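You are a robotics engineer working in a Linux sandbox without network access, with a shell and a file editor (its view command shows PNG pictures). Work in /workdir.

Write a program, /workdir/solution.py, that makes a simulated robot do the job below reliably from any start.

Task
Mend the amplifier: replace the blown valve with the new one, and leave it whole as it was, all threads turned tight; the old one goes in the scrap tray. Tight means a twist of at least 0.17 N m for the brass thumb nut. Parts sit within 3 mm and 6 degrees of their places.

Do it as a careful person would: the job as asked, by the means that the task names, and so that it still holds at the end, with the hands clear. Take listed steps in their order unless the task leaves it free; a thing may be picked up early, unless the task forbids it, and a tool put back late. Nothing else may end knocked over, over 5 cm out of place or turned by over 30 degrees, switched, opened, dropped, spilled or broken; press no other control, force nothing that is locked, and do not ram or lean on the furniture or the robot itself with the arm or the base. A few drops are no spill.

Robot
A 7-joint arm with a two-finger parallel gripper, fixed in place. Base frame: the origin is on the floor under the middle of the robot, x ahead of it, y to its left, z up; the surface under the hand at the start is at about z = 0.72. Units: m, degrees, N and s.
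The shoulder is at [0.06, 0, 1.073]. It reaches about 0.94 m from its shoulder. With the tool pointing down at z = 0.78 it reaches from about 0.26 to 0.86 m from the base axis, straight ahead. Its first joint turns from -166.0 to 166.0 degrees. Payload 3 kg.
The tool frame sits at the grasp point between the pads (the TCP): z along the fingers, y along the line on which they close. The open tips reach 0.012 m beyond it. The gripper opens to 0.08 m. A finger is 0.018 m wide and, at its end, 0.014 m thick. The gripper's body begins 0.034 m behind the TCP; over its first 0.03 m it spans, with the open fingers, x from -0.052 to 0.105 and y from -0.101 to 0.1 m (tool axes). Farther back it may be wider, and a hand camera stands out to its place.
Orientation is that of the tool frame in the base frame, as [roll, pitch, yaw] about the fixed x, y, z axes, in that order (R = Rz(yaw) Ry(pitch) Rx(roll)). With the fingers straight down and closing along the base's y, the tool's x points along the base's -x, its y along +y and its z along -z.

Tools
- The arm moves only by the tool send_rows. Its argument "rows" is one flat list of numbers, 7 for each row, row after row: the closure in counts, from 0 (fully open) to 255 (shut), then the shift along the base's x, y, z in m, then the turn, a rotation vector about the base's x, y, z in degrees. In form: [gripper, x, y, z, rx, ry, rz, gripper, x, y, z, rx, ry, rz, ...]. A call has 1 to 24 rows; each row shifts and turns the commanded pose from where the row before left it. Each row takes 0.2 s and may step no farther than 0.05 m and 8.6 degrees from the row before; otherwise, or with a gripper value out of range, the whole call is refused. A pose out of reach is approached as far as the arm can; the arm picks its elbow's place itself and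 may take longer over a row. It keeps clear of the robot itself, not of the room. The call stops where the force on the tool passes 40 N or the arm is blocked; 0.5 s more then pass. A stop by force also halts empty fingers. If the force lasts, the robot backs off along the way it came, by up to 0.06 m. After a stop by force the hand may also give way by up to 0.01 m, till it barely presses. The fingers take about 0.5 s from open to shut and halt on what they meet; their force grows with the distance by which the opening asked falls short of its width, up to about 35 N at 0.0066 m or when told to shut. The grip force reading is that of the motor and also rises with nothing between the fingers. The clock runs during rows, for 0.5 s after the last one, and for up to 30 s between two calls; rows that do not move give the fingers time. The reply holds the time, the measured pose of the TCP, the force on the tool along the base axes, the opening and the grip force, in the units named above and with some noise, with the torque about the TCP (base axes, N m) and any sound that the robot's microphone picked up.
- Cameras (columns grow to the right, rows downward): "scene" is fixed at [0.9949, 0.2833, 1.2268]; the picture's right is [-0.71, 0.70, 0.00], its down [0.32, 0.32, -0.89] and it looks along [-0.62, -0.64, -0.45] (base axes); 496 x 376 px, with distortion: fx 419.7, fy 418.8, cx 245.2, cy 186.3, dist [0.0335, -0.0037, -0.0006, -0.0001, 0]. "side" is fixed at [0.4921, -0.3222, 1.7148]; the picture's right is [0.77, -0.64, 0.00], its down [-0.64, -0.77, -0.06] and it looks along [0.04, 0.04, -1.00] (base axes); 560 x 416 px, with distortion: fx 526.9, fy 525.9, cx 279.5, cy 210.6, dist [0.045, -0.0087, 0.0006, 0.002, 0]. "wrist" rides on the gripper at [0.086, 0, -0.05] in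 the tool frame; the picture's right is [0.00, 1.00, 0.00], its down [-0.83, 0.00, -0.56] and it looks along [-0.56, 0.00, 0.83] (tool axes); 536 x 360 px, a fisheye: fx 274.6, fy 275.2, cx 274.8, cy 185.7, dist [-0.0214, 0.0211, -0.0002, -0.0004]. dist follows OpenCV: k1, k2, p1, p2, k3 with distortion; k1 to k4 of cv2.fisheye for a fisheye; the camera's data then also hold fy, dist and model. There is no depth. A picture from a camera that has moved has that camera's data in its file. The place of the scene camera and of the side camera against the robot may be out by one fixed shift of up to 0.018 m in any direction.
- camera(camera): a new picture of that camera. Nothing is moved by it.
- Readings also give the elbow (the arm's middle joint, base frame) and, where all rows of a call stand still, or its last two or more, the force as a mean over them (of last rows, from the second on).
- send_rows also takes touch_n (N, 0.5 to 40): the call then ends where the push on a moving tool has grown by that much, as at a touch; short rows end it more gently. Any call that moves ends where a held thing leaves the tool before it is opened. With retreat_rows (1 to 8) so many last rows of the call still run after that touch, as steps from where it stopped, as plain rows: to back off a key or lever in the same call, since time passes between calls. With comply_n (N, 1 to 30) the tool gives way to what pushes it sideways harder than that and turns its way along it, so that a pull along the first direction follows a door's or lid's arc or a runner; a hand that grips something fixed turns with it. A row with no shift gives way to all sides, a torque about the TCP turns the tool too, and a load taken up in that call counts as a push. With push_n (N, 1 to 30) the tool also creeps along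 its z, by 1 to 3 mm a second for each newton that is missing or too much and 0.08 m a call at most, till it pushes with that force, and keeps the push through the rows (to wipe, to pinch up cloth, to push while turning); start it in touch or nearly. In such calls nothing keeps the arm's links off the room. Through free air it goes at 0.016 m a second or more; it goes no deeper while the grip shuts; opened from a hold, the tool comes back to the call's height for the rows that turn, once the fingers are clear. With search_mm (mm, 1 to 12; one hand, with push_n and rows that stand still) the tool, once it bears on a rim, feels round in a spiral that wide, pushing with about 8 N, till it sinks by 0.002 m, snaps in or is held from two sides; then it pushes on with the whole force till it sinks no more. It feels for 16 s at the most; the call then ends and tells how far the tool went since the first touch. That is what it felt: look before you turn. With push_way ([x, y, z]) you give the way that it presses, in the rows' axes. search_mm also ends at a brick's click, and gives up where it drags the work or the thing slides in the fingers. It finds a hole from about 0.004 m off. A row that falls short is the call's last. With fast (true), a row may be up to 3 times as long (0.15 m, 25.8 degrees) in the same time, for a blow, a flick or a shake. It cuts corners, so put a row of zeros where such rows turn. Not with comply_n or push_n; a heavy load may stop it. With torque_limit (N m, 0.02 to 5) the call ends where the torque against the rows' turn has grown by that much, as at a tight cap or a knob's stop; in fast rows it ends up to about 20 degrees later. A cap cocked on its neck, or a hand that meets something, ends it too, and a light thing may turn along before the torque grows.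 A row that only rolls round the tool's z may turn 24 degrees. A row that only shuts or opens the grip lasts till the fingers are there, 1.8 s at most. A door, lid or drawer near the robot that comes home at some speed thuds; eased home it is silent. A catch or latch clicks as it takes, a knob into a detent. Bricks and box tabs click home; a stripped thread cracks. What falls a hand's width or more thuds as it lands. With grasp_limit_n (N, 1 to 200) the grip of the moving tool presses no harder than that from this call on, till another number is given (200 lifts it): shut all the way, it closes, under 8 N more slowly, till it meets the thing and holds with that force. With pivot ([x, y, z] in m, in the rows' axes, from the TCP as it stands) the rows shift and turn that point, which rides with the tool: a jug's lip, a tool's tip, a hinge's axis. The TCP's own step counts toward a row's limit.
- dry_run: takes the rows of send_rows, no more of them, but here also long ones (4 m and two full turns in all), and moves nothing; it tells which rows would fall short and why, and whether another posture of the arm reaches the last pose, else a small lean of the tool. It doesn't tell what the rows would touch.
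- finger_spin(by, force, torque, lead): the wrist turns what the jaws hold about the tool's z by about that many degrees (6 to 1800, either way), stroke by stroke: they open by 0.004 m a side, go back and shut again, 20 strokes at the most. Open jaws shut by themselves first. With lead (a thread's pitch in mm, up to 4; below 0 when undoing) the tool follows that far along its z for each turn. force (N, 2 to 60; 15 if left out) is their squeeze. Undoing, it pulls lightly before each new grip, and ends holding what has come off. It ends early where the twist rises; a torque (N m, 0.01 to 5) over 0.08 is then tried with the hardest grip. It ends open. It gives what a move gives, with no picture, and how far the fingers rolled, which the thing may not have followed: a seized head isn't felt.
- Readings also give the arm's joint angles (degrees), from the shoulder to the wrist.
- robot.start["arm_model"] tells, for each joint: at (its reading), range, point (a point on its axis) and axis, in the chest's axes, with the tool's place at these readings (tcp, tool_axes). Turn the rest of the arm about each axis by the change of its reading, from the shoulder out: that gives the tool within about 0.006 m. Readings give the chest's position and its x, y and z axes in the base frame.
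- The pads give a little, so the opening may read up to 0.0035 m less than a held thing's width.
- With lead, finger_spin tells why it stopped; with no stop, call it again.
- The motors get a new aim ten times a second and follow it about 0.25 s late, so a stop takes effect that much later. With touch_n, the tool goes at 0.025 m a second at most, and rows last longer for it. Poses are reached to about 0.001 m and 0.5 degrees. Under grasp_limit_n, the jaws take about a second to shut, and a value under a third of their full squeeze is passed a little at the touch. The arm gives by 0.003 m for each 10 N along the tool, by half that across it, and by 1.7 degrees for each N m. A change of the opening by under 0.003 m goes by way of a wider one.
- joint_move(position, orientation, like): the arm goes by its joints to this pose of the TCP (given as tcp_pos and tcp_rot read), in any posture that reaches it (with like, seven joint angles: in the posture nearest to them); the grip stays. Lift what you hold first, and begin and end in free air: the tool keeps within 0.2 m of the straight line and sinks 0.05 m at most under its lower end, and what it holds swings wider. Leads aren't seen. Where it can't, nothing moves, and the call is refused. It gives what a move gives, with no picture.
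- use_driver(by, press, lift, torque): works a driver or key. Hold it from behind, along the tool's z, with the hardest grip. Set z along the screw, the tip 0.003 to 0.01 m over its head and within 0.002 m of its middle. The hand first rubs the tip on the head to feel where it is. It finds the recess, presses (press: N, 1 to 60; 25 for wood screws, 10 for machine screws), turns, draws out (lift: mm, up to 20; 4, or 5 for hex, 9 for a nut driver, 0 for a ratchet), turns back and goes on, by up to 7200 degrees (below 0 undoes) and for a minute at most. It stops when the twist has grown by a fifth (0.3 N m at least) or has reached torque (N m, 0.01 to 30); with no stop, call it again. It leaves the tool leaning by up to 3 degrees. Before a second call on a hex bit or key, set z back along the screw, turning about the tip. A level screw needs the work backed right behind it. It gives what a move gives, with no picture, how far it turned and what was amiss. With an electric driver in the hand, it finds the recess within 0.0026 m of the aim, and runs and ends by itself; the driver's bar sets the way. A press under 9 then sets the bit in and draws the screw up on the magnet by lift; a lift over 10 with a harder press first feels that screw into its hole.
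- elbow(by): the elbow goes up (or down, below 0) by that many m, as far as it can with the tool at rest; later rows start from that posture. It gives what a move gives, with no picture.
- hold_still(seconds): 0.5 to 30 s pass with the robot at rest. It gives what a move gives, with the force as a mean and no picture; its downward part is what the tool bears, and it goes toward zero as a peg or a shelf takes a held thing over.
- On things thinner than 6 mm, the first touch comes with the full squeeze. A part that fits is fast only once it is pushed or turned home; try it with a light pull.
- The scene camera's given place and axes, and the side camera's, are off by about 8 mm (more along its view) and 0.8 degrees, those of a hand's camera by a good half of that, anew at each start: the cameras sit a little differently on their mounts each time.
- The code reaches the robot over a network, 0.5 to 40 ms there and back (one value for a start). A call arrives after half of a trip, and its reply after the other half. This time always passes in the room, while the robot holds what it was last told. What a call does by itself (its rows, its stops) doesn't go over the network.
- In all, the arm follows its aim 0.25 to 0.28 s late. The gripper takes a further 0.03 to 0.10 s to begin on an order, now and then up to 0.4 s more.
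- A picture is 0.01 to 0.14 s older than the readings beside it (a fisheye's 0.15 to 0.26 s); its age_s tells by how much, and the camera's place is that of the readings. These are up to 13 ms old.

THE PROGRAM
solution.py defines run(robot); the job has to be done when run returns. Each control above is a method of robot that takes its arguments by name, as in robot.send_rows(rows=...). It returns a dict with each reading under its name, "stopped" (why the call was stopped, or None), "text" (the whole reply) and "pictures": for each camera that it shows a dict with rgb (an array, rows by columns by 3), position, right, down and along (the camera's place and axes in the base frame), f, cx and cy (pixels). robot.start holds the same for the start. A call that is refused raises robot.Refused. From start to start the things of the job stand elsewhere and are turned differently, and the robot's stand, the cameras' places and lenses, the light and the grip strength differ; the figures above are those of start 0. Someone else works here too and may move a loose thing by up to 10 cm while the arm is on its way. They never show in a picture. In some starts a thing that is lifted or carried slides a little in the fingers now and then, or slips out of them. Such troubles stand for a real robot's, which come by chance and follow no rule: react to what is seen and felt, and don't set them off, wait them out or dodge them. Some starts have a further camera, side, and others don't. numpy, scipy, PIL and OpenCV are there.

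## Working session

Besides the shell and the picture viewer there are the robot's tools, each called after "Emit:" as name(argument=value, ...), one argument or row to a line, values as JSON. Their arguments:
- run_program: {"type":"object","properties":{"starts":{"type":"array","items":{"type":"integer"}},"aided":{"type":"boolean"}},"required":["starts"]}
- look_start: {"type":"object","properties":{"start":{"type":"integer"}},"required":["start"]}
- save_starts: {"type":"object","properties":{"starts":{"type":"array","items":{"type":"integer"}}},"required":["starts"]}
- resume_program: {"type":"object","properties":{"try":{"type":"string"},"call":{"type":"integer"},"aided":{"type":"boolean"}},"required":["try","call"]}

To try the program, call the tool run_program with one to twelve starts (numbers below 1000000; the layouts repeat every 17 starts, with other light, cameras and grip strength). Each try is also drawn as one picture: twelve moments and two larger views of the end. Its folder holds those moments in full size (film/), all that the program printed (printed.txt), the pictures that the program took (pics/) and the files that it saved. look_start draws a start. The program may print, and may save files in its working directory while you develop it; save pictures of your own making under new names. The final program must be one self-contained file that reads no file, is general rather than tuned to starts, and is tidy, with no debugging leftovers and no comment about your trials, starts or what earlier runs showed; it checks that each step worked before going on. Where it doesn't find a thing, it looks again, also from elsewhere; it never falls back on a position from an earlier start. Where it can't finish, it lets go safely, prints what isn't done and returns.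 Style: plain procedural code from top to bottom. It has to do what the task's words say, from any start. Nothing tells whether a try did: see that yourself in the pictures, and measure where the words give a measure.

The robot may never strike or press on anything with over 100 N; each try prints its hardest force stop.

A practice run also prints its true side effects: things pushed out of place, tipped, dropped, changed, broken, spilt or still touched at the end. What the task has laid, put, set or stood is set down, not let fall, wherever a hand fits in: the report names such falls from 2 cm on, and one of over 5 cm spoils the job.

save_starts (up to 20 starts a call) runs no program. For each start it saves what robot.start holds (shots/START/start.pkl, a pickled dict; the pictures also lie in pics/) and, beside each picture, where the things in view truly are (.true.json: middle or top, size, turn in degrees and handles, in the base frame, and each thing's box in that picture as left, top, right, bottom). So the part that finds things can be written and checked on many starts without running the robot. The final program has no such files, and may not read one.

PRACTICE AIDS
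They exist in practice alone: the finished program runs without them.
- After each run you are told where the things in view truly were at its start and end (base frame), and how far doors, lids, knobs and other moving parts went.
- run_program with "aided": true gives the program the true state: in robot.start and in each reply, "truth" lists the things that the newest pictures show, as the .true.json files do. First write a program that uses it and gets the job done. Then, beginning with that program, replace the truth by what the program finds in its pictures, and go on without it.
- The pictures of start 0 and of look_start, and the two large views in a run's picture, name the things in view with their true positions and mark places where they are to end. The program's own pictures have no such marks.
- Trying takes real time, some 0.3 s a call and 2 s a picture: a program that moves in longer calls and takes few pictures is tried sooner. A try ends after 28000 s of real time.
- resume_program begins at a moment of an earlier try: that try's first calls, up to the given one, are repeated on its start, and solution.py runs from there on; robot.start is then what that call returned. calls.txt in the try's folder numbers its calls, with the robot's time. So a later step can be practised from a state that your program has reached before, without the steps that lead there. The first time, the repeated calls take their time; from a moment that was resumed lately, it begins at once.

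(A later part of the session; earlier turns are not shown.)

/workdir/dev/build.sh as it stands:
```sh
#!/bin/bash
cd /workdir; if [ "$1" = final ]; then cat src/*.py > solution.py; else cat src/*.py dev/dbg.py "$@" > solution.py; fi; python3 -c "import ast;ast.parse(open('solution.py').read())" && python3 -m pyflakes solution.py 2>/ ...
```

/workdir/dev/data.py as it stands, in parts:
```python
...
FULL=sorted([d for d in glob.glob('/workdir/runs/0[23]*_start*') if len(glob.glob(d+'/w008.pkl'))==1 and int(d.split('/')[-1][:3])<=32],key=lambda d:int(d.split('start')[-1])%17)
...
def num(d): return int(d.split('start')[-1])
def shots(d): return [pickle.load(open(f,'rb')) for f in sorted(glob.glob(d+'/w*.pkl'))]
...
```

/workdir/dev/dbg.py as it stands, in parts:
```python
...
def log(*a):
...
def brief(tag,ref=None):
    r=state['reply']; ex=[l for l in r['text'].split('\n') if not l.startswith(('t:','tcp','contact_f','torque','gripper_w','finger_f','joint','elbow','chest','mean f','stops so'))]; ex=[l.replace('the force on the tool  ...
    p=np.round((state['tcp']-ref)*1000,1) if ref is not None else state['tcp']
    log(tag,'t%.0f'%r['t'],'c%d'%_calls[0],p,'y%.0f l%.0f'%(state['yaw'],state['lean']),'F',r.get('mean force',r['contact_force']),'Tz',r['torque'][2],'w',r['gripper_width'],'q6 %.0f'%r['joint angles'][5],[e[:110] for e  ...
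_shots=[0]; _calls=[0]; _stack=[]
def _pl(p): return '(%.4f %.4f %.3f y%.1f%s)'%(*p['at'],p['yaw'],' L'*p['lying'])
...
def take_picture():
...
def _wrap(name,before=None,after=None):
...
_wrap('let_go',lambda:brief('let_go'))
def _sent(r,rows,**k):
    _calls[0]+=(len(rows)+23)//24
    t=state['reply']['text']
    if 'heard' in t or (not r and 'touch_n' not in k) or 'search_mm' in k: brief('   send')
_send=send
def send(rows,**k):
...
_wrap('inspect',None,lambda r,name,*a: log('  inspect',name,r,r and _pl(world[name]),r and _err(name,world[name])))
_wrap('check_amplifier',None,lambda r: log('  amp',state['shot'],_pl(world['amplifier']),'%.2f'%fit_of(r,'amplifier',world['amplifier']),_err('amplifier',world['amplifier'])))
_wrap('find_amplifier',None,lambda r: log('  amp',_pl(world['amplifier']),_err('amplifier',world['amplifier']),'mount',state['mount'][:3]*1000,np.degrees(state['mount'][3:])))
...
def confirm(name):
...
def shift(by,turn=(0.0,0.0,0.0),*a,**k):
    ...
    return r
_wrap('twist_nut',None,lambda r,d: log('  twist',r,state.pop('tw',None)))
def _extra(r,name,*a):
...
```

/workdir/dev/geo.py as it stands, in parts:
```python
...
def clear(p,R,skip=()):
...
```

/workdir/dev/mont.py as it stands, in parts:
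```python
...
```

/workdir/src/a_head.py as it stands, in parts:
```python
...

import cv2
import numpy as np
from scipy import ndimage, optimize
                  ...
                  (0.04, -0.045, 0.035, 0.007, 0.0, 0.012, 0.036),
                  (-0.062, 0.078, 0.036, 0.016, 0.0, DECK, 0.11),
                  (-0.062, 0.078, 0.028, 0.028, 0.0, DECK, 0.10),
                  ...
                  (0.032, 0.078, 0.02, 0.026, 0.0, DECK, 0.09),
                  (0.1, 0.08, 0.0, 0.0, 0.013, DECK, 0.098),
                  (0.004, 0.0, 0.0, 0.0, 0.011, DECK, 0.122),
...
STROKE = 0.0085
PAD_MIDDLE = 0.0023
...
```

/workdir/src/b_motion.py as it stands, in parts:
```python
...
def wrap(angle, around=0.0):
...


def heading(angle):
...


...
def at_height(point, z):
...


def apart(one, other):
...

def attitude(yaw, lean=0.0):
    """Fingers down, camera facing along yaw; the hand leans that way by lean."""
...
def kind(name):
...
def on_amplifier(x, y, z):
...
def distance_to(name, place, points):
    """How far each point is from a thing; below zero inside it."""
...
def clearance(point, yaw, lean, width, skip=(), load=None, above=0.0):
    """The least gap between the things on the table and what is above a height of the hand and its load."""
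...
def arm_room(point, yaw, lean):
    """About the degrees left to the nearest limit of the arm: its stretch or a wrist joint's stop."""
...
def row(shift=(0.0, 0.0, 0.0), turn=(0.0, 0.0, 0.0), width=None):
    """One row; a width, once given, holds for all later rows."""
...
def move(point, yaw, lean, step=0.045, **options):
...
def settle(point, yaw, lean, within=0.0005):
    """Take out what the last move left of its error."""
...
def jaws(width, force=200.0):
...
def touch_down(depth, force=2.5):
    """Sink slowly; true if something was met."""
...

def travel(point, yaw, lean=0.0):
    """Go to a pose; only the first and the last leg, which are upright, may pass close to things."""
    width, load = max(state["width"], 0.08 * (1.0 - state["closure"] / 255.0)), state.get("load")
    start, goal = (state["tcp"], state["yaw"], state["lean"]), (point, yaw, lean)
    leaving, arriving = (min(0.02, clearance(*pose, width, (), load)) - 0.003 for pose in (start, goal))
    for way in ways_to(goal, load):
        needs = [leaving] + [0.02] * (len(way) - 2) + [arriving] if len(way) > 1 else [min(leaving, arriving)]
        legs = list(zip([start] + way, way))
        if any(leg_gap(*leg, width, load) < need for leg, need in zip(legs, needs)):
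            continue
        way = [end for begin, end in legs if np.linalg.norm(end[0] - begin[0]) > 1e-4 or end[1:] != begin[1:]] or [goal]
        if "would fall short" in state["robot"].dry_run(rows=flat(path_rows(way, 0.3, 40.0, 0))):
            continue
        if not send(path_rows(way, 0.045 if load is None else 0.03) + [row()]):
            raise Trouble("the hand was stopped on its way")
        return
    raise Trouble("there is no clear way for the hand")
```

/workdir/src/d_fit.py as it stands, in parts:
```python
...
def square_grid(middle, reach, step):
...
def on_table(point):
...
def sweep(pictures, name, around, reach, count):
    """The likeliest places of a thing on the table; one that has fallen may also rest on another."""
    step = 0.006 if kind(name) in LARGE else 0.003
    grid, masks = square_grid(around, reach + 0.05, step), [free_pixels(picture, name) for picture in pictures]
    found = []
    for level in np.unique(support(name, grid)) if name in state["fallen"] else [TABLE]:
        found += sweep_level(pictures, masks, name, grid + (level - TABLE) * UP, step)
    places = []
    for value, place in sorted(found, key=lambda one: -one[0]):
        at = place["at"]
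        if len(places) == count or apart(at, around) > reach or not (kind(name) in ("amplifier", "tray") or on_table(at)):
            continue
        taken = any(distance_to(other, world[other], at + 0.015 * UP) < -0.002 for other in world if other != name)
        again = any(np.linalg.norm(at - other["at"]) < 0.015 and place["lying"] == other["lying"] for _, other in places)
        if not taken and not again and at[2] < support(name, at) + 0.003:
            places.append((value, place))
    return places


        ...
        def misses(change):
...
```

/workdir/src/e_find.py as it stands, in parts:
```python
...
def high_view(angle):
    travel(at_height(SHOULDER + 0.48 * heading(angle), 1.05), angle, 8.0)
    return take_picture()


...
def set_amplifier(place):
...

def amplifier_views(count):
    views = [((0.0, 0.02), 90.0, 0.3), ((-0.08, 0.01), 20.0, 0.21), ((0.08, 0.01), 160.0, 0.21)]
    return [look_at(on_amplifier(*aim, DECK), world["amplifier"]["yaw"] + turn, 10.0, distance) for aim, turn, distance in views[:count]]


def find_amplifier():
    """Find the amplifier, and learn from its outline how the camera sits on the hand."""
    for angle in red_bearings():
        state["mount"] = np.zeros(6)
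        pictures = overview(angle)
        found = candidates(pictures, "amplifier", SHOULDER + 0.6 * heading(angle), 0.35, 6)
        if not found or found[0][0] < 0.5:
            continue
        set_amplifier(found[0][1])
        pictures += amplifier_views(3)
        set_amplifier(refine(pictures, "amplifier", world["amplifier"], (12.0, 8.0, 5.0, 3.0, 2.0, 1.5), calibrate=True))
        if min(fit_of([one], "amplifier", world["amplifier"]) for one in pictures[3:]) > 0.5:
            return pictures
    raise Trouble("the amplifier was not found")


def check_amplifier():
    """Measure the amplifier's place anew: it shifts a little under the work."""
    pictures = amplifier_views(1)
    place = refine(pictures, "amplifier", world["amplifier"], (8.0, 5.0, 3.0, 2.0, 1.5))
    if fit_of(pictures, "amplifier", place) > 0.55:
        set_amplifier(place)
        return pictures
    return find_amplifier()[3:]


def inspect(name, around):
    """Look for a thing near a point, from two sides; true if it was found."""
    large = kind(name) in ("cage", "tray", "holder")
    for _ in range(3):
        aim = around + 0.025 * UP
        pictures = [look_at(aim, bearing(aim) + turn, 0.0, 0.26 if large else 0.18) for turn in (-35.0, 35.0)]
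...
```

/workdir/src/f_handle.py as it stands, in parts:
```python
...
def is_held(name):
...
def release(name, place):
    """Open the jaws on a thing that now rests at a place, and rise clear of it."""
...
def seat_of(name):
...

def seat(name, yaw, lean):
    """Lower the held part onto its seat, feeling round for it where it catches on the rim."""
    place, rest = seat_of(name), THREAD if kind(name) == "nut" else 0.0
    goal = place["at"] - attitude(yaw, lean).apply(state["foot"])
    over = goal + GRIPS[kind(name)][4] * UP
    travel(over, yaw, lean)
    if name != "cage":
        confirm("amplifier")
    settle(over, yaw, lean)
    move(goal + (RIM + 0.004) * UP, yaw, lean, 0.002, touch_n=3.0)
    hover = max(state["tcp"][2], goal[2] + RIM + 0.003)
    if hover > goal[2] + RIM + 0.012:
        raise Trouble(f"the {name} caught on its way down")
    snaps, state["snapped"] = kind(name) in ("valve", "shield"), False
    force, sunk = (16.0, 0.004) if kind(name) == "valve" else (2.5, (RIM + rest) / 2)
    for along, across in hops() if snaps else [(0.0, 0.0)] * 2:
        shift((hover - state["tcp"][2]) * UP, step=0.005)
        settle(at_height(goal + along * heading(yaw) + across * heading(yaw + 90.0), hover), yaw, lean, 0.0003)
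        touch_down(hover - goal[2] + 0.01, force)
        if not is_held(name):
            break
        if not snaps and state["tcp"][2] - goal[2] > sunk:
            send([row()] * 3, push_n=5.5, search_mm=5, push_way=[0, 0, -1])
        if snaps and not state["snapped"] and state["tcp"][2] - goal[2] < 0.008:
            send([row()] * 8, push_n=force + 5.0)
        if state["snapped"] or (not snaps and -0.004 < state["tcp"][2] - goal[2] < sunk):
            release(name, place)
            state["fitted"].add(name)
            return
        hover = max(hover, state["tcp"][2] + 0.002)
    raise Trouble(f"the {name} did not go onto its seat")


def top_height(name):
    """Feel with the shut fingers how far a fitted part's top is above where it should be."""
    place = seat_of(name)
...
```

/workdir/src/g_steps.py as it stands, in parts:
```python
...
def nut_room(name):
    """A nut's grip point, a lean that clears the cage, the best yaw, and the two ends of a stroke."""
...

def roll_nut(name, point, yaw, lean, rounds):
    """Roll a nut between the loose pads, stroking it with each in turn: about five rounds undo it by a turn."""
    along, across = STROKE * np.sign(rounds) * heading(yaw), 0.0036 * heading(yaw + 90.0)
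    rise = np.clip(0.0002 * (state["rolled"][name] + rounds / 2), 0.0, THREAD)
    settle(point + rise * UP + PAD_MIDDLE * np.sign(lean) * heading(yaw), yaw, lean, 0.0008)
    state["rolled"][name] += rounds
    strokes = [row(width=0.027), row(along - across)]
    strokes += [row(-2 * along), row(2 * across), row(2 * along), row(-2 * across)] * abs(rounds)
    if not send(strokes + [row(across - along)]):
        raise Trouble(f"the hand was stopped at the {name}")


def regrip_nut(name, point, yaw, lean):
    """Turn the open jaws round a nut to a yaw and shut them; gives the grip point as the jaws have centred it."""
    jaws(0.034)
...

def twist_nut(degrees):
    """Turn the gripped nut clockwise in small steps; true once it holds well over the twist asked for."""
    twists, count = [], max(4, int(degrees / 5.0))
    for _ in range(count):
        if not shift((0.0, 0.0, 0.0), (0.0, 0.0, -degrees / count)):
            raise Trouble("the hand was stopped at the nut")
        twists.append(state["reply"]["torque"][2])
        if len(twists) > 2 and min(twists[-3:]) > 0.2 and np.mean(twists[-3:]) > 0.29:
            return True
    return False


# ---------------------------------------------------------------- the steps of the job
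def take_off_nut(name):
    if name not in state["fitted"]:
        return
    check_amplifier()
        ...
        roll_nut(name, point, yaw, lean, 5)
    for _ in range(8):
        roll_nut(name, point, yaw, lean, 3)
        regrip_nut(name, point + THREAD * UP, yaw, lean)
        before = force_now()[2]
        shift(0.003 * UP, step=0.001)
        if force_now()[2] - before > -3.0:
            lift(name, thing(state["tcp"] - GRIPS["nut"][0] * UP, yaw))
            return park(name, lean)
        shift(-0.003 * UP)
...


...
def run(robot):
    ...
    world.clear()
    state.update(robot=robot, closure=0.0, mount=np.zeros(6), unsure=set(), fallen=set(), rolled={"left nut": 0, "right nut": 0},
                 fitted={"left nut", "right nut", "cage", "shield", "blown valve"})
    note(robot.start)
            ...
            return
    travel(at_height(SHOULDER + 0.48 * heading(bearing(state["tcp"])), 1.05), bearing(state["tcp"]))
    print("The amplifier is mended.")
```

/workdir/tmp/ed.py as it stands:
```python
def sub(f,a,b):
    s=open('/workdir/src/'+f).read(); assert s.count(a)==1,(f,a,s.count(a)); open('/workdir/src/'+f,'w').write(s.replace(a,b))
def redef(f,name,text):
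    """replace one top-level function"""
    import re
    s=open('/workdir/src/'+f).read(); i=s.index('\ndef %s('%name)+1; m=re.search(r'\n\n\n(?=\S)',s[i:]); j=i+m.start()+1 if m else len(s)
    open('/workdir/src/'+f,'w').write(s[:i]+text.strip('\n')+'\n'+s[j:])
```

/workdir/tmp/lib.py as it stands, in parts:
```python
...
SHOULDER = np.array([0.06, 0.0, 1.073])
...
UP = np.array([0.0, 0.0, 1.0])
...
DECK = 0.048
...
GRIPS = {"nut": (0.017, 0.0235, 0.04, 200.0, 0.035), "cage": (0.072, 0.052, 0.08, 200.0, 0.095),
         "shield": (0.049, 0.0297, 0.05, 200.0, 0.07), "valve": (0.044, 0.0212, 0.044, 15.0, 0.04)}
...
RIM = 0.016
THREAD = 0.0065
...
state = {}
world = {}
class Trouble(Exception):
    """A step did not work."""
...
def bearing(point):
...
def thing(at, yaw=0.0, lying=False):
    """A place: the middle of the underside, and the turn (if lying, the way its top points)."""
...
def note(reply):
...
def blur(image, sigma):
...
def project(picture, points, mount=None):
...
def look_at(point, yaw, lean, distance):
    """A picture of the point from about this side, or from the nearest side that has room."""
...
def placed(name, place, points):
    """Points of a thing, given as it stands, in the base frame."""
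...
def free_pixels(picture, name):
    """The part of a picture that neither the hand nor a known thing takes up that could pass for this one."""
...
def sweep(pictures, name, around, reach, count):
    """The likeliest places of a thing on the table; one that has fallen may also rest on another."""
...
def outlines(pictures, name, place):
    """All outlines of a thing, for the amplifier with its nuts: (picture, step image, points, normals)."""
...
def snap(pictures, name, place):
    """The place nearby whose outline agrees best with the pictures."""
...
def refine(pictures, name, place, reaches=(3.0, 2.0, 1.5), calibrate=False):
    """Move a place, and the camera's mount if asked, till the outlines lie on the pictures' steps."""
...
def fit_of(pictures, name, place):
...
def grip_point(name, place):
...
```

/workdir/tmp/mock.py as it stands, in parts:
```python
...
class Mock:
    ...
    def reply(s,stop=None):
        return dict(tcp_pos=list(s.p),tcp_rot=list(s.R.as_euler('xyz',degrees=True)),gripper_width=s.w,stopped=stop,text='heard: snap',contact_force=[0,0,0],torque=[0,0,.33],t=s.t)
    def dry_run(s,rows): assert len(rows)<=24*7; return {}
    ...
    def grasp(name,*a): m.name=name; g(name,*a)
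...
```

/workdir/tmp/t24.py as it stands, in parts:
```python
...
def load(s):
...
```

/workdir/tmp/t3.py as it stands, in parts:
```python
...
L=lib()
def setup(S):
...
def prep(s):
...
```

```bash
cd /workdir; awk '/== put_on shield t582/{f=1} /t758/{f=0} f' runs/037_start32/log.txt | grep "hop" | awk '{printf "(%s %s %s) ",$4,$6,$8}'; echo; cat > tmp/t29.py <<'E'
import sys; sys.path.insert(0,'tmp')
from t24 import *
def overlay(P,name,place,col):
    im=P['rgb'][:,:,::-1].copy(); im=cv2.resize(im,None,fx=2,fy=2,interpolation=cv2.INTER_CUBIC)
    for _,_,pts,_ in L.outlines([P],name,place):
        for p in L.project(P,L.placed(name,place,pts)): cv2.circle(im,(int(p[0]*2+.5),int(p[1]*2+.5)),1,col,-1)
    return im
if __name__=='__main__':
    S=shots('runs/037_start28'); s=S[29]; P=load(s); a=s['world']['amplifier']
    for r in ((8,5,3,2,1.5),(5,3,2,1.5),(3,2,1.5)):
        q=L.refine([P],'amplifier',a,r); print(r,q['at'],q['yaw'],L.fit_of([P],'amplifier',q))
    q=L.refine([P],'amplifier',a,(8,5,3,2,1.5))
    cv2.imwrite('tmp/m.png',np.hstack([overlay(P,'amplifier',x,(0,255,255))[130:600,250:850] for x in (a,q)]))
E
python3 tmp/t29.py
```

```text
(0.9 0.6 15.8) (-1.7 -0.1 15.7) (0.9 0.9 15.7) (-1.6 1.0 15.6) (-2.4 -1.4 15.6) (0.9 2.1 15.7) (0.0 -1.2 15.7) (-2.5 1.6 15.7) (-1.9 -0.7 15.7) (2.1 0.7 16.0) (1.9 -1.9 15.9) (-2.9 -0.1 15.6) (2.8 -0.3 15.7) (0.0 2.2 15.8) (0.7 -2.2 15.8) (-1.9 2.8 18.1) (-0.8 -2.9 15.7) (0.4 3.0 16.0) (1.3 -2.5 15.7) (-3.5 1.1 15.8) (-3.2 -1.4 15.7) (3.2 1.0 15.8) (3.8 -0.9 15.6) (-3.8 0.3 15.7) (3.6 0.4 15.7) 
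(8, 5, 3, 2, 1.5) [0.5197145  0.38223176 0.72      ] 252.53438659949245 0.6503286446990103
(5, 3, 2, 1.5) [0.51575696 0.3815081  0.72      ] 254.6087253896853 0.772953909675454
(3, 2, 1.5) [0.51570591 0.38135636 0.72      ] 254.64370629856657 0.7722381788743004
```

View /workdir/tmp/m.png

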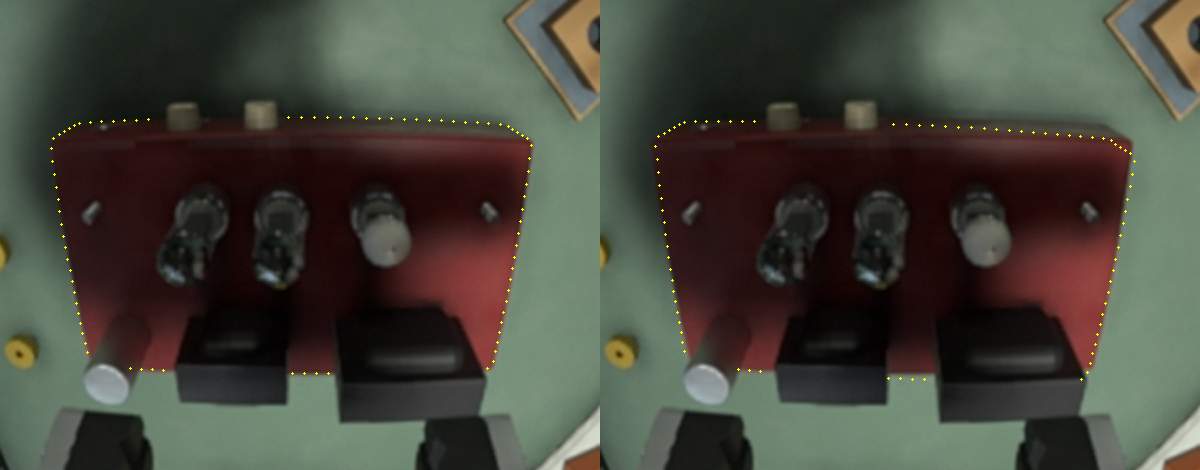

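```bash
cd /workdir; awk '$2>283 && $2<292' runs/037_start16/calls.txt | paste -sd'|'; grep -E "release|lifted|grasped" runs/037_start16/log.txt | cut -c1-110 | tail -4
cat > dev/x3.py <<'E'
def run(robot):
    state.clear(); state.update(robot=robot,closure=0.0); note(robot.start)
    def q(tag): r=state['reply']; print(tag,state['tcp'].round(3),round(state['yaw']),r['joint angles'],r['elbow'],r['text'].split('\n')[-1][:150] if tag!='start' else '')
    q('start'); print([(j['at'],j['range']) for j in robot.start['arm_model']['joints']] if 'arm_model' in robot.start else list(robot.start))
    note(robot.elbow(by=0.3)); q('elbow')
    b=bearing(state['tcp']); a=state['reply']['joint angles']
    try:
        note(robot.joint_move(position=list(state['reply']['tcp_pos']),orientation=list(state['reply']['tcp_rot']),like=[b,0,0,a[3],0,a[5],a[6]])); q('jm')
    except robot.Refused as e: print('refused',e)
E
dev/build.sh dev/x3.py; python3 -c "
import pickle; s=pickle.load(open('shots/0/start.pkl','rb')); print(s['arm_model'])" | cut -c1-1200
```

```text
182 283.1 s send_rows|183 283.1 s camera|184 283.3 s dry_run|185 283.4 s dry_run|186 283.4 s dry_run|187 283.4 s dry_run|188 283.5 s dry_run|189 283.6 s dry_run|190 288.9 s send_rows|191 289.7 s send_rows|192 290.4 s send_rows|193 290.5 s dry_run
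  release (0.5936 0.1139 0.720 y129.3) t225 c126 [0.  0.  0.5] y129 l-30 F [-0.1, -0.9, -0.1] Tz -0.01 w 0.024
  grasped t250 c141 [ 0.3 -0.  -0.1] y-23 l-0 F [-0.13, -0.03, 0.37] Tz 0.01 w 0.0518 q6 45 
  lifted t255 c143 [0.6034 0.2627 0.9365] y-23 l-0 F [-0.6, -0.6, -2.9] Tz 0.02 w 0.0518 q6 53 
  release (0.3533 0.3535 0.720 y111.7) t271 c151 [0.  0.  0.7] y112 l0 F [-1.7, 0.2, -2.0] Tz -0.01 w 0.0518 q
{'at': [-19.41, -25.14, -9.29, 136.32, -4.23, 68.6, -26.31], 'range': [[-164.0, 164.0], [-99.0, 99.0], [-164.0, 164.0], [6.0, 174.0], [-164.0, 164.0], [-33.0, 179.0], [-209.0, 119.0]], 'point': [[0.06, 0.0, 0.0], [0.06, 0.0, 0.0], [-0.0666, 0.0446, 0.2861], [-0.0015, 0.0076, 0.3207], [0.3432, -0.1695, 0.257], [0.3432, -0.1695, 0.257], [0.4221, -0.2085, 0.15]], 'axis': [[0.0, 0.0, 1.0], [0.3323, 0.9432, 0.0], [-0.4007, 0.1412, 0.9053], [0.4658, 0.8822, 0.0686], [0.8347, -0.4123, -0.3651], [0.4429, 0.8966, 0.0], [-0.0002, 0.0001, -1.0]], 'slides': [False, False, False, False, False, False, False], 'tcp': [0.4221, -0.2085, 0.05], 'tool_axes': [[-1.0, -0.0004, 0.0002], [-0.0004, 1.0, 0.0001], [-0.0002, 0.0001, -1.0]]}
```

```bash
cd /workdir; sed -i "s/; print(\[(j\['at'\].*$//" dev/x3.py; dev/build.sh dev/x3.py; cat dev/x3.py | head -5 | tail -2 | cut -c1-80
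```

```text
    q('start')
    note(robot.elbow(by=0.3)); q('elbow')
```

Emit:
resume_program(
  try="runs/037_start16",
  call=182,
)

```text
start 16: the program ran to its end; ended at 289 s after 2 calls; force stops 0; side effects: none; picture: runs/038_start16/film.png
truly, at the start (base frame, m): practice amplifier middle [0.614, 0.291, 0.775], turned -23.0 degrees; valve cage middle [0.602, 0.264, 0.812], turned -23.0 degrees; tall output valve middle [0.606, 0.262, 0.807], turned -23.0 degrees; tall output valve middle [0.643, 0.246, 0.807], turned -23.0 degrees; new valve middle [0.676, 0.485, 0.748], turned -35.0 degrees; valve shield middle [0.562, 0.281, 0.799], turned -23.0 degrees; brass thumb nut middle [0.505, 0.306, 0.777], turned -23.0 degrees; brass thumb nut middle [0.7, 0.222, 0.777], turned -23.0 degrees; blown valve middle [0.562, 0.281, 0.797], turned -23.0 degrees; scrap tray top [0.861, 0.194, 0.724], turned -47.0 degrees
truly, at the end (base frame, m): practice amplifier middle [0.614, 0.291, 0.775], turned -23.0 degrees; valve cage middle [0.354, 0.353, 0.764], turned 112.0 degrees; tall output valve middle [0.606, 0.262, 0.807], turned -23.0 degrees; tall output valve middle [0.643, 0.246, 0.807], turned -23.0 degrees; new valve middle [0.676, 0.485, 0.748], turned -35.0 degrees; valve shield middle [0.562, 0.281, 0.799], turned -23.0 degrees; brass thumb nut middle [0.513, 0.173, 0.727], turned -6.0 degrees; brass thumb nut middle [0.593, 0.114, 0.727], turned 47.0 degrees; blown valve middle [0.562, 0.281, 0.797], turned -23.0 degrees; scrap tray top [0.861, 0.194, 0.724], turned -47.0 degrees; scrap tray middle [0.861, 0.194, 0.734], turned -47.0 degrees; boom microphone middle [0.955, 0.361, 1.007], turned 135.0 degrees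; spare valve holder middle [0.526, 0.529, 0.733], turned -17.0 degrees
start [0.594 0.238 0.975] 67 [150.5, -31.6, -116.9, 108.4, -35.9, 70.0, -17.9] [0.2714, -0.0327, 1.325] 
elbow [0.593 0.239 0.975] 67 [159.4, -24.7, -128.5, 109.3, -27.5, 66.3, -23.2] [0.2506, -0.0028, 1.3402] chest axes: [[1.0, 0.0, 0.0], [0.0, 1.0, 0.0], [0.0, 0.0, 1.0]]
jm [0.593 0.238 0.975] 67 [27.1, 16.2, -1.3, 110.3, -7.2, 61.6, -36.8] [0.2083, 0.0749, 1.3536] chest axes: [[1.0, 0.0, 0.0], [0.0, 1.0, 0.0], [0.0, 0.0, 1.0]]
```

```bash
cd /workdir; grep -E "cand new|inspect new" runs/037_start22/log.txt | cut -c1-150; python3 dev/mont.py tmp/m.png 4 0.56 runs/037_start22/w00{7,8,9}.png runs/037_start22/w010.png
```

```text
  cand new valve w007 0.82(0.3382 -0.6138 0.720 y0.0) 0.66(0.3450 -0.6185 0.720 y150.0 L) 0.25(0.4120 -0.7293 0.720 y48.0 L)
  cand new valve w009 0.51(0.3365 -0.6265 0.720 y72.0 L) 0.50(0.3518 -0.6200 0.720 y153.0 L) 0.38(0.3304 -0.6453 0.720 y120.0 L)
  inspect new valve True (0.3347 -0.6353 0.720 y78.0 L) e -4.3 -22.3 tz 0.748 tilt 0
  cand new valve w037 0.80(0.3392 -0.6143 0.720 y0.0) 0.49(0.3347 -0.6263 0.720 y72.0 L) 0.43(0.3516 -0.6161 0.720 y153.0 L)
  inspect new valve True (0.3399 -0.6140 0.720 y78.0) e 0.9 -1.0 tz 0.748 tilt 0
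```

View /workdir/tmp/m.png

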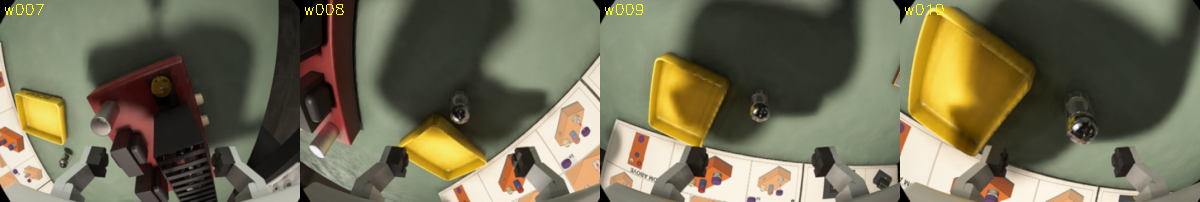

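```bash
cd /workdir; cat > tmp/t30.py <<'E'
import sys; sys.path.insert(0,'tmp')
from t24 import *
S=shots('runs/037_start22'); load(S[8]); P=[prep(S[i]) for i in (8,9)]; c=np.array([.339,-.613,.72])
print(L.state['tint']); print([(round(v,2),p['at'].round(3),p['lying']) for v,p in L.sweep(P,'new valve',c,.13,6)]); print(L.snap(P,'new valve',L.thing(c)))
for p in P:
    lg=np.log(L.blur(p['rgb'].astype(np.float32),2)+4); u=L.project(p,np.array([c+(0,.04,0)]))[0].astype(int); x=lg[u[1],u[0]]; print(x,x[0]-x[1]-L.state['tint'][0],x[2]-x[1]-L.state['tint'][1])
cv2.imwrite('tmp/m.png',np.hstack([(p['grey']*(.3+.7*L.free_pixels(p,'new valve'))*255).astype(np.uint8) for p in P]))
E
python3 tmp/t30.py
```

```text
[-0.0730595588684082, -0.1832103729248047, 4.921540260314941]
[(np.float32(0.63), array([ 0.336, -0.628,  0.72 ]), True), (np.float32(0.49), array([ 0.342, -0.61 ,  0.72 ]), False), (np.float32(0.42), array([ 0.336, -0.643,  0.72 ]), True), (np.float32(0.42), array([ 0.351, -0.673,  0.72 ]), True), (np.float32(0.31), array([ 0.447, -0.685,  0.72 ]), True), (np.float32(0.2), array([ 0.354, -0.688,  0.72 ]), True)]
(np.float64(0.600925547374336), {'at': array([ 0.339 , -0.6145,  0.72  ]), 'yaw': 0.0, 'lying': False})
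[3.975552  4.0518785 3.8403912] -0.0032668114 -0.02827692
[3.9356892 4.0091624 3.7831995] -0.00041365623 -0.042752504
```

View /workdir/tmp/m.png

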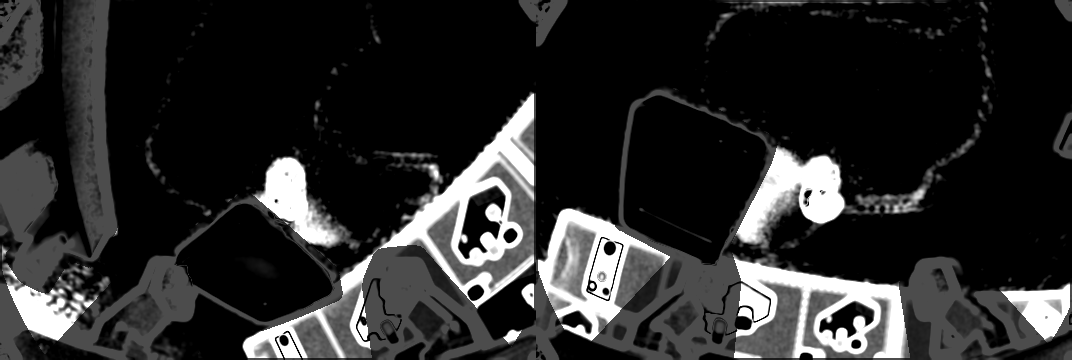

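```bash
cd /workdir; python3 - <<'E'
import sys; sys.path.insert(0,'tmp')
from ed import *
sub('d_fit.py','''        if len(places) == count or apart(at, around) > reach or not (kind(name) in ("amplifier", "tray") or on_table(at)):
            continue
        taken = any(distance_to(other, world[other], at + 0.015 * UP) < -0.002 for other in world if other != name)
        again = any(np.linalg.norm(at - other["at"]) < 0.015 and place["lying"] == other["lying"] for _, other in places)
''','''        rivals = [other["at"] for _, other in places if other["lying"] == place["lying"]]
        if len(rivals) == count or apart(at, around) > reach or not (kind(name) in ("amplifier", "tray") or on_table(at)):
            continue
        taken = any(distance_to(other, world[other], at + 0.015 * UP) < -0.002 for other in world if other != name)
        again = any(np.linalg.norm(at - other) < 0.015 for other in rivals)
''')
redef('e_find.py','amplifier_views','''
def amplifier_view(number):
    aim, turn, distance = [((0.0, 0.02), 90.0, 0.3), ((-0.08, 0.01), 20.0, 0.21), ((0.08, 0.01), 160.0, 0.21)][number]
    return look_at(on_amplifier(*aim, DECK), world["amplifier"]["yaw"] + turn, 10.0, distance)
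''')
sub('e_find.py','''        pictures += amplifier_views(3)''','''        pictures += [amplifier_view(number) for number in range(3)]''')
redef('e_find.py','check_amplifier','''
def check_amplifier():
    """Measure the amplifier's place anew, as it shifts under the work; the more it has, the more looks it gets."""
    pictures, former = [], world["amplifier"]
    for number in range(3):
        pictures.append(amplifier_view(number))
        tries = [refine(pictures, "amplifier", world["amplifier"], (12.0, 8.0, 5.0, 3.0, 2.0, 1.5)[first:]) for first in range(4)]
        place = max(tries, key=lambda one: fit_of(pictures, "amplifier", one))
        if min(fit_of([one], "amplifier", place) for one in pictures) < 0.5:
            find_amplifier()
            return
        set_amplifier(place)
        if apart(place["at"], former["at"]) < 0.0015 and abs(place["yaw"] - former["yaw"]) < 0.7:
            return
''')
sub('b_motion.py','''def travel(point, yaw, lean=0.0):
    """Go to a pose;''','''def take_way(point, yaw, lean):
    """Go to a pose;''')
s=open('src/b_motion.py').read()
s+='''

def high_point(angle):
    return at_height(SHOULDER + 0.48 * heading(angle), 1.05)


def travel(point, yaw, lean=0.0):
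    """Go to a pose; an empty hand first lets an arm that has wound itself up unwind, high over the table."""
    if abs(state["reply"]["joint angles"][2]) > 60.0 and "load" not in state:
        angle = bearing(state["tcp"])
        take_way(high_point(angle), angle, 0.0)
        reply = state["reply"]
        note(state["robot"].joint_move(position=reply["tcp_pos"], orientation=reply["tcp_rot"], like=[angle, -10, 0, 125, 0, 60, -45]))
    take_way(point, yaw, lean)
'''
open('src/b_motion.py','w').write(s)
sub('e_find.py','''at_height(SHOULDER + 0.48 * heading(angle), 1.05)''','''high_point(angle)''')
sub('g_steps.py','''at_height(SHOULDER + 0.48 * heading(bearing(state["tcp"])), 1.05)''','''high_point(bearing(state["tcp"]))''')
redef('f_handle.py','hops','''
def likeliest(misses):
    """Where to try a seat next, along the tool's x and y from where it should be, after misses at such offsets."""
    offsets = square_grid((0.0, 0.0), 0.005, 0.0002)[..., :2]
    odds = (1.0 + np.sum((offsets / (0.002, 0.0016)) ** 2, axis=-1)) ** -2.0
    for miss in misses:
        odds *= 1.0 - 0.93 * (np.linalg.norm(offsets - miss, axis=-1) < 0.0008)
    return offsets[np.unravel_index(blur(odds, 3.0).argmax(), odds.shape)]
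''')
redef('f_handle.py','seat','''
def seat(name, yaw, lean):
    """Lower the held part onto its seat, feeling round for it where it catches on the rim."""
    place, rest = seat_of(name), THREAD if kind(name) == "nut" else 0.0
    goal = place["at"] - attitude(yaw, lean).apply(state["foot"])
    over = goal + GRIPS[kind(name)][4] * UP
    travel(over, yaw, lean)
    if name != "cage":
        confirm("amplifier")
    settle(over, yaw, lean)
    move(goal + (RIM + 0.004) * UP, yaw, lean, 0.002, touch_n=3.0)
    hover = max(state["tcp"][2], goal[2] + RIM + 0.002)
    if hover > goal[2] + RIM + 0.012:
        raise Trouble(f"the {name} caught on its way down")
    snaps, state["snapped"], misses = kind(name) in ("valve", "shield"), False, []
    force, sunk = (16.0, 0.004) if kind(name) == "valve" else (2.5, (RIM + rest) / 2)
    axes = np.array([heading(yaw), heading(yaw + 90.0)])
    for _ in range(30 if snaps else 2):
        shift((hover - state["tcp"][2]) * UP, step=0.005)
        settle(at_height(goal + likeliest(misses) @ axes, hover), yaw, lean, 0.0003)
        touch_down(hover - goal[2] + 0.01, force)
        if not is_held(name):
            break
        if not snaps and state["tcp"][2] - goal[2] > sunk:
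            send([row()] * 3, push_n=5.5, search_mm=5, push_way=[0, 0, -1])
        if snaps and not state["snapped"] and state["tcp"][2] - goal[2] < 0.008:
            send([row()] * 8, push_n=force + 5.0)
        if state["snapped"] or (not snaps and -0.004 < state["tcp"][2] - goal[2] < sunk):
            release(name, place)
            state["fitted"].add(name)
            return
        misses.append(axes @ (state["tcp"] - goal))
        hover = max(hover, state["tcp"][2] + 0.0015)
    raise Trouble(f"the {name} did not go onto its seat")
''')
redef('g_steps.py','twist_nut','''
def twist_nut(degrees):
    """Turn the gripped nut clockwise in small steps; true if it withstood well over the twist asked for."""
    twists, count = [], max(4, int(degrees / 5.0))
    for _ in range(count):
        if not shift((0.0, 0.0, 0.0), (0.0, 0.0, -degrees / count)):
            raise Trouble("the hand was stopped at the nut")
        twists.append(state["reply"]["torque"][2])
        if len(twists) > 1 and np.mean(twists[-2:]) > 0.34:
            break
    return np.mean(sorted(twists)[-2:]) > 0.26
''')
sub('g_steps.py','''    for _ in range(8):
        roll_nut(name, point, yaw, lean, -4)
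        regrip_nut(name, point, high, lean)
        tight = twist_nut(high - low)
        jaws(0.034)
        move(point, yaw, lean)
        if tight:
''','''    firm = 0
    for _ in range(10):
        if not firm:
            roll_nut(name, point, yaw, lean, -4)
        regrip_nut(name, point, high, lean)
        firm += twist_nut(high - low)
        jaws(0.034)
        move(point, yaw, lean)
        if firm == 2:
''')
s=open('dev/dbg.py').read()
s=s.replace("""'q6 %.0f'%r['joint angles'][5]""","""'q3 %.0f q6 %.0f'%(r['joint angles'][2],r['joint angles'][5])""")
s=s.replace("""_wrap('check_amplifier',None,lambda r: log('  amp',state['shot'],_pl(world['amplifier']),'%.2f'%fit_of(r,'amplifier',world['amplifier'])""","""_wrap('check_amplifier',None,lambda r: log('  amp',state['shot'],_pl(world['amplifier']),'%.2f'%fit_of([state['last']],'amplifier',world['amplifier'])""")
s=s.replace("""def _sent(r,rows,**k):""","""_note=note
def note(reply):
    _note(reply)
    if 'heard' in reply['text'] and 'tint' in state: brief('   send')
    return reply
def _sent(r,rows,**k):""").replace("if 'heard' in t or (not r","if (not r")
open('dev/dbg.py','w').write(s)
E
cat > tmp/t31.py <<'E'
import sys; sys.path.insert(0,'tmp')
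from t3 import *
for d in FULL:
    setup(None); w,_,_=pickle.load(open('tmp/world%d.pkl'%num(d),'rb')); L.world.update(w); line='%2d'%(num(d)%17); ay=w['amplifier']['yaw']
    for n,out in (('left nut',180),('right nut',0)):
        p,lean,yaw,lo,hi=L.nut_room(n); psi=lambda y:L.wrap(y+(180 if lean<0 else 0)-ay-out)*(1 if out else -1)
        g=min(L.clearance(p+np.sign(lean)*(L.PAD_MIDDLE+a*L.STROKE)*L.heading(yaw)+b*.0036*L.heading(yaw+90),yaw,lean,.027,(n,),above=p[2]+.002) for a in(-1,1) for b in (-1,1))
        line+=' | l%3d psi %3.0f [%3.0f %3.0f] gap %4.1f arm %3.0f'%(lean,psi(yaw),psi(lo),psi(hi),g*1000,min(L.arm_room(p,yaw,lean),L.arm_room(p+.05*L.UP,yaw,lean)))
    print(line)
E
python3 tmp/t31.py
```

```text
 0 | l-30 psi  17 [ 11  47] gap  5.1 arm  21 | l-30 psi  25 [ 43   7] gap  3.2 arm  87
 1 | l-26 psi   5 [ 10  46] gap  4.5 arm  18 | l-30 psi  28 [ 43   7] gap  2.6 arm  89
 2 | l-30 psi  32 [ 17  53] gap  2.1 arm  29 | l-30 psi  26 [ 44   8] gap  3.0 arm  31
 3 | l-30 psi  27 [ 11  47] gap  2.8 arm  34 | l-30 psi  25 [ 43   7] gap  3.1 arm  49
 4 | l-30 psi  33 [ 15  51] gap  2.0 arm  29 | l-30 psi  28 [ 44   8] gap  2.6 arm  33
 5 | l-22 psi   3 [ -2  28] gap  1.0 arm  11 | l-30 psi  25 [ 43   7] gap  3.2 arm  79
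 6 | l-30 psi  28 [ 10  46] gap  2.6 arm  32 | l-30 psi  25 [ 43   7] gap  3.2 arm  79
 7 | l-30 psi  26 [ 10  46] gap  3.0 arm  39 | l-30 psi  28 [ 43   7] gap  2.6 arm  47
 8 | l-30 psi  33 [ 17  53] gap  2.0 arm  24 | l-30 psi  25 [ 43   7] gap  3.1 arm  24
 9 | l-30 psi  28 [ 10  46] gap  2.6 arm  35 | l-30 psi  28 [ 43   7] gap  2.7 arm  61
10 | l-30 psi  32 [ 14  50] gap  2.1 arm  34 | l-30 psi  28 [ 44   8] gap  2.6 arm  32
11 | l 38 psi  40 [ 22  58] gap  9.8 arm 100 | l-30 psi  -3 [ 30  -6] gap  4.0 arm  19
12 | l-30 psi   2 [ 11  47] gap  6.7 arm  18 | l-30 psi  35 [ 53  17] gap  1.8 arm  83
13 | l-30 psi  28 [ 10  46] gap  2.6 arm  44 | l-30 psi  28 [ 44   8] gap  2.6 arm  61
14 | l-30 psi  26 [ 10  46] gap  3.0 arm  33 | l-30 psi  26 [ 44   8] gap  2.9 arm  80
15 | l 52 psi  60 [ 50  75] gap  4.6 arm  58 | l-30 psi  29 [ 44   8] gap  2.5 arm  38
16 | l-30 psi  18 [ 10  46] gap  4.8 arm  19 | l-30 psi  28 [ 43   7] gap  2.7 arm  91
```

```bash
cd /workdir; python3 - <<'E'
import sys; sys.path.insert(0,'tmp')
from ed import *
sub('a_head.py','(0.1, 0.08, 0.0, 0.0, 0.013, DECK, 0.098)','(0.1, 0.08, 0.0, 0.0, 0.015, DECK, 0.103)')
sub('a_head.py','(-0.062, 0.078, 0.036, 0.016, 0.0, DECK, 0.11)','(-0.062, 0.078, 0.037, 0.016, 0.0, DECK, 0.112)')
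E
cat >> tmp/t31.py <<'E'
for d,n,out in [([x for x in FULL if num(x)%17==k][0],n,o) for k,n,o in ((11,'right nut',0),(5,'left nut',180))]:
    setup(None); w,_,_=pickle.load(open('tmp/world%d.pkl'%num(d),'rb')); L.world.update(w); ay=w['amplifier']['yaw']; p=L.grip_point(n,L.seat_of(n)); print(num(d)%17,n)
    for lean in (-30,-26,-22,-18,38,45):
        line='l%3d'%lean
        for psi in range(-5,66,10):
            yaw=ay+out+psi*(1 if out else -1)-(180 if lean<0 else 0)
            g=min(L.clearance(p+np.sign(lean)*(L.PAD_MIDDLE+a*L.STROKE)*L.heading(yaw)+b*.0036*L.heading(yaw+90),yaw,lean,.027,(n,),above=p[2]+.002) for a in(-1,1) for b in (-1,1))
            line+=' %2d:%4.1f/%3.0f'%(psi,g*1000,min(L.arm_room(p,yaw,lean),L.arm_room(p+.05*L.UP,yaw,lean)))
        print(line)
E
python3 tmp/t31.py | egrep -v "^( [023467 89]|10|13|14) "
```

```text
 1 | l-26 psi   5 [ 10  46] gap  4.5 arm  18 | l-30 psi  28 [ 46  10] gap  2.6 arm  89
 5 | l-22 psi   3 [ -2  28] gap  1.0 arm  11 | l-30 psi  30 [ 48  12] gap  2.4 arm  84
11 | l 38 psi  40 [ 22  58] gap  9.8 arm 100 | l-26 psi   7 [ 47  11] gap  4.1 arm  18
12 | l-30 psi   2 [ 11  47] gap  5.7 arm  18 | l-30 psi  35 [ 53  17] gap  1.8 arm  83
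15 | l 52 psi  60 [ 50  75] gap  4.6 arm  58 | l-30 psi  29 [ 47  11] gap  2.5 arm  38
16 | l-30 psi  18 [ 10  46] gap  4.8 arm  19 | l-30 psi  33 [ 48  12] gap  2.0 arm  87
11 right nut
l-30 -5:-1.0/ 20  5: 5.0/ 14 15: 5.6/  9 25: 3.1/  5 35: 1.8/  3 45: 1.6/  3 55:-0.1/  4 65:-6.6/  7
l-26 -5:-0.6/ 24  5: 2.7/ 19 15: 1.3/ 14 25:-0.9/ 11 35:-1.9/ 10 45:-1.6/  9 55:-2.4/ 11 65:-7.8/ 13
l-22 -5:-2.8/ 28  5: 0.4/ 24 15:-2.9/ 20 25:-4.9/ 18 35:-5.4/ 16 45:-4.7/ 16 55:-4.8/ 17 65:-10.1/ 19
l-18 -5:-3.8/ 32  5:-3.8/ 29 15:-7.0/ 26 25:-8.7/ 24 35:-8.9/ 23 45:-7.6/ 22 55:-7.1/ 23 65:-12.7/ 25
l 38 -5:-3.1/-14  5: 4.3/ -8 15:10.8/ -3 25:10.8/ -8 35:10.8/-10 45: 8.5/-10 55: 4.6/ -9 65:-2.8/ -5
l 45 -5:-0.3/-14  5: 6.0/ -8 15: 9.1/-14 25: 9.1/-19 35: 8.6/-21 45: 6.1/-22 55: 4.7/-20 65: 1.6/-15
5 left nut
l-30 -5:-3.7/  7  5: 9.1/ -1 15: 5.6/ -6 25: 3.1/-10 35: 1.8/-12 45: 1.6/-12 55:-0.1/ -9 65:-6.6/ -5
l-26 -5:-3.9/ 11  5: 4.7/  5 15: 1.3/  0 25:-0.9/ -3 35:-1.9/ -5 45:-1.6/ -4 55:-2.4/ -2 65:-7.8/  1
l-22 -5:-4.0/ 15  5: 0.4/ 11 15:-2.9/  7 25:-4.9/  4 35:-5.4/  3 45:-4.7/  3 55:-4.8/  5 65:-10.1/  8
l-18 -5:-4.2/ 20  5:-3.8/ 16 15:-7.0/ 13 25:-8.7/ 11 35:-8.9/ 10 45:-7.6/ 10 55:-7.1/ 12 65:-12.7/ 14
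l 38 -5: 1.3/ -2  5:10.8/-12 15:10.8/-19 25:10.8/-24 35:10.8/-26 45: 8.5/-26 55: 4.6/-23 65:-2.8/-17
l 45 -5: 6.1/-10  5: 9.1/-22 15: 9.1/-30 25: 9.1/-36 35: 8.6/-39 45: 6.1/-38 55: 4.7/-35 65: 1.6/-28
```

```bash
cd /workdir; python3 - <<'E'
import sys; sys.path.insert(0,'tmp')
from ed import *
redef('g_steps.py','roll_nut','''
def roll_nut(name, point, yaw, lean, rounds):
    """Roll a nut between the loose pads, stroking it with each in turn: about five rounds undo it by a turn."""
    short = min(0.001 * state["knocks"][name], 0.003)
    along, across = (STROKE - short) * np.sign(rounds) * heading(yaw), 0.0036 * heading(yaw + 90.0)
    rise = np.clip(0.0002 * (state["rolled"][name] + rounds / 2), 0.0, THREAD)
    settle(point + rise * UP + (PAD_MIDDLE + short) * np.sign(lean) * heading(yaw), yaw, lean, 0.0008)
    strokes = [row(width=0.027), row(along - across)]
    strokes += [row(-2 * along), row(2 * across), row(2 * along), row(-2 * across)] * abs(rounds)
    if not send(strokes + [row(across - along)]):
        state["knocks"][name] += 1
        raise Trouble(f"the hand was stopped at the {name}")
    state["rolled"][name] += rounds
''')
sub('g_steps.py','''rolled={"left nut": 0, "right nut": 0},
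                 fitted''','''rolled=Counter(), knocks=Counter(),
                 fitted''')
sub('a_head.py','import cv2\n','from collections import Counter\n\nimport cv2\n')
E
cat > dev/x4.py <<'E'
def _nutyaw(name):
    take_picture(); p=seat_of(name)['at']; return min([t for t in state['truth'] if t['name']=='brass thumb nut'],key=lambda t:apart(t['centre'],p))['yaw']
_run2=run
def run(robot):
    _run2(robot)
    if not {'left nut','right nut'}<=state['fitted']: return
    for name in ('left nut','right nut'):
        try:
            point,lean,yaw,low,high=nut_room(name); grasp(name,point,low,lean); y0=_nutyaw(name); T=[]
            for k in range(int((high-low)/3)):
                shift((0,0,0),(0,0,3.0)); T.append(state['reply']['torque'][2])
            y1=_nutyaw(name); log('BREAK',name,'turned',wrap(y1-y0),'of',3*len(T),T); jaws(.04); shift(.045*UP,step=.012)
        except Trouble: pass
E
sed -i "s/return dict(tcp_pos=list(s.p),/return dict(**{'joint angles':[0]*7},tcp_pos=list(s.p),/" tmp/mock.py; python3 tmp/mock.py 39 28 32 2>&1 | cut -c1-100 | tail -6; dev/build.sh dev/x4.py
```

```text
    check_amplifier()
    ~~~~~~~~~~~~~~~^^
  File "/workdir/tmp/mock.py", line 23, in <lambda>
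    L.survey=survey; L.take_picture=lambda:None; L.confirm=lambda n:None; L.check_amplifier=lambda:L
                                                                                                   ^
AttributeError: module 'sol' has no attribute 'amplifier_views'. Did you mean: 'amplifier_view'?
```

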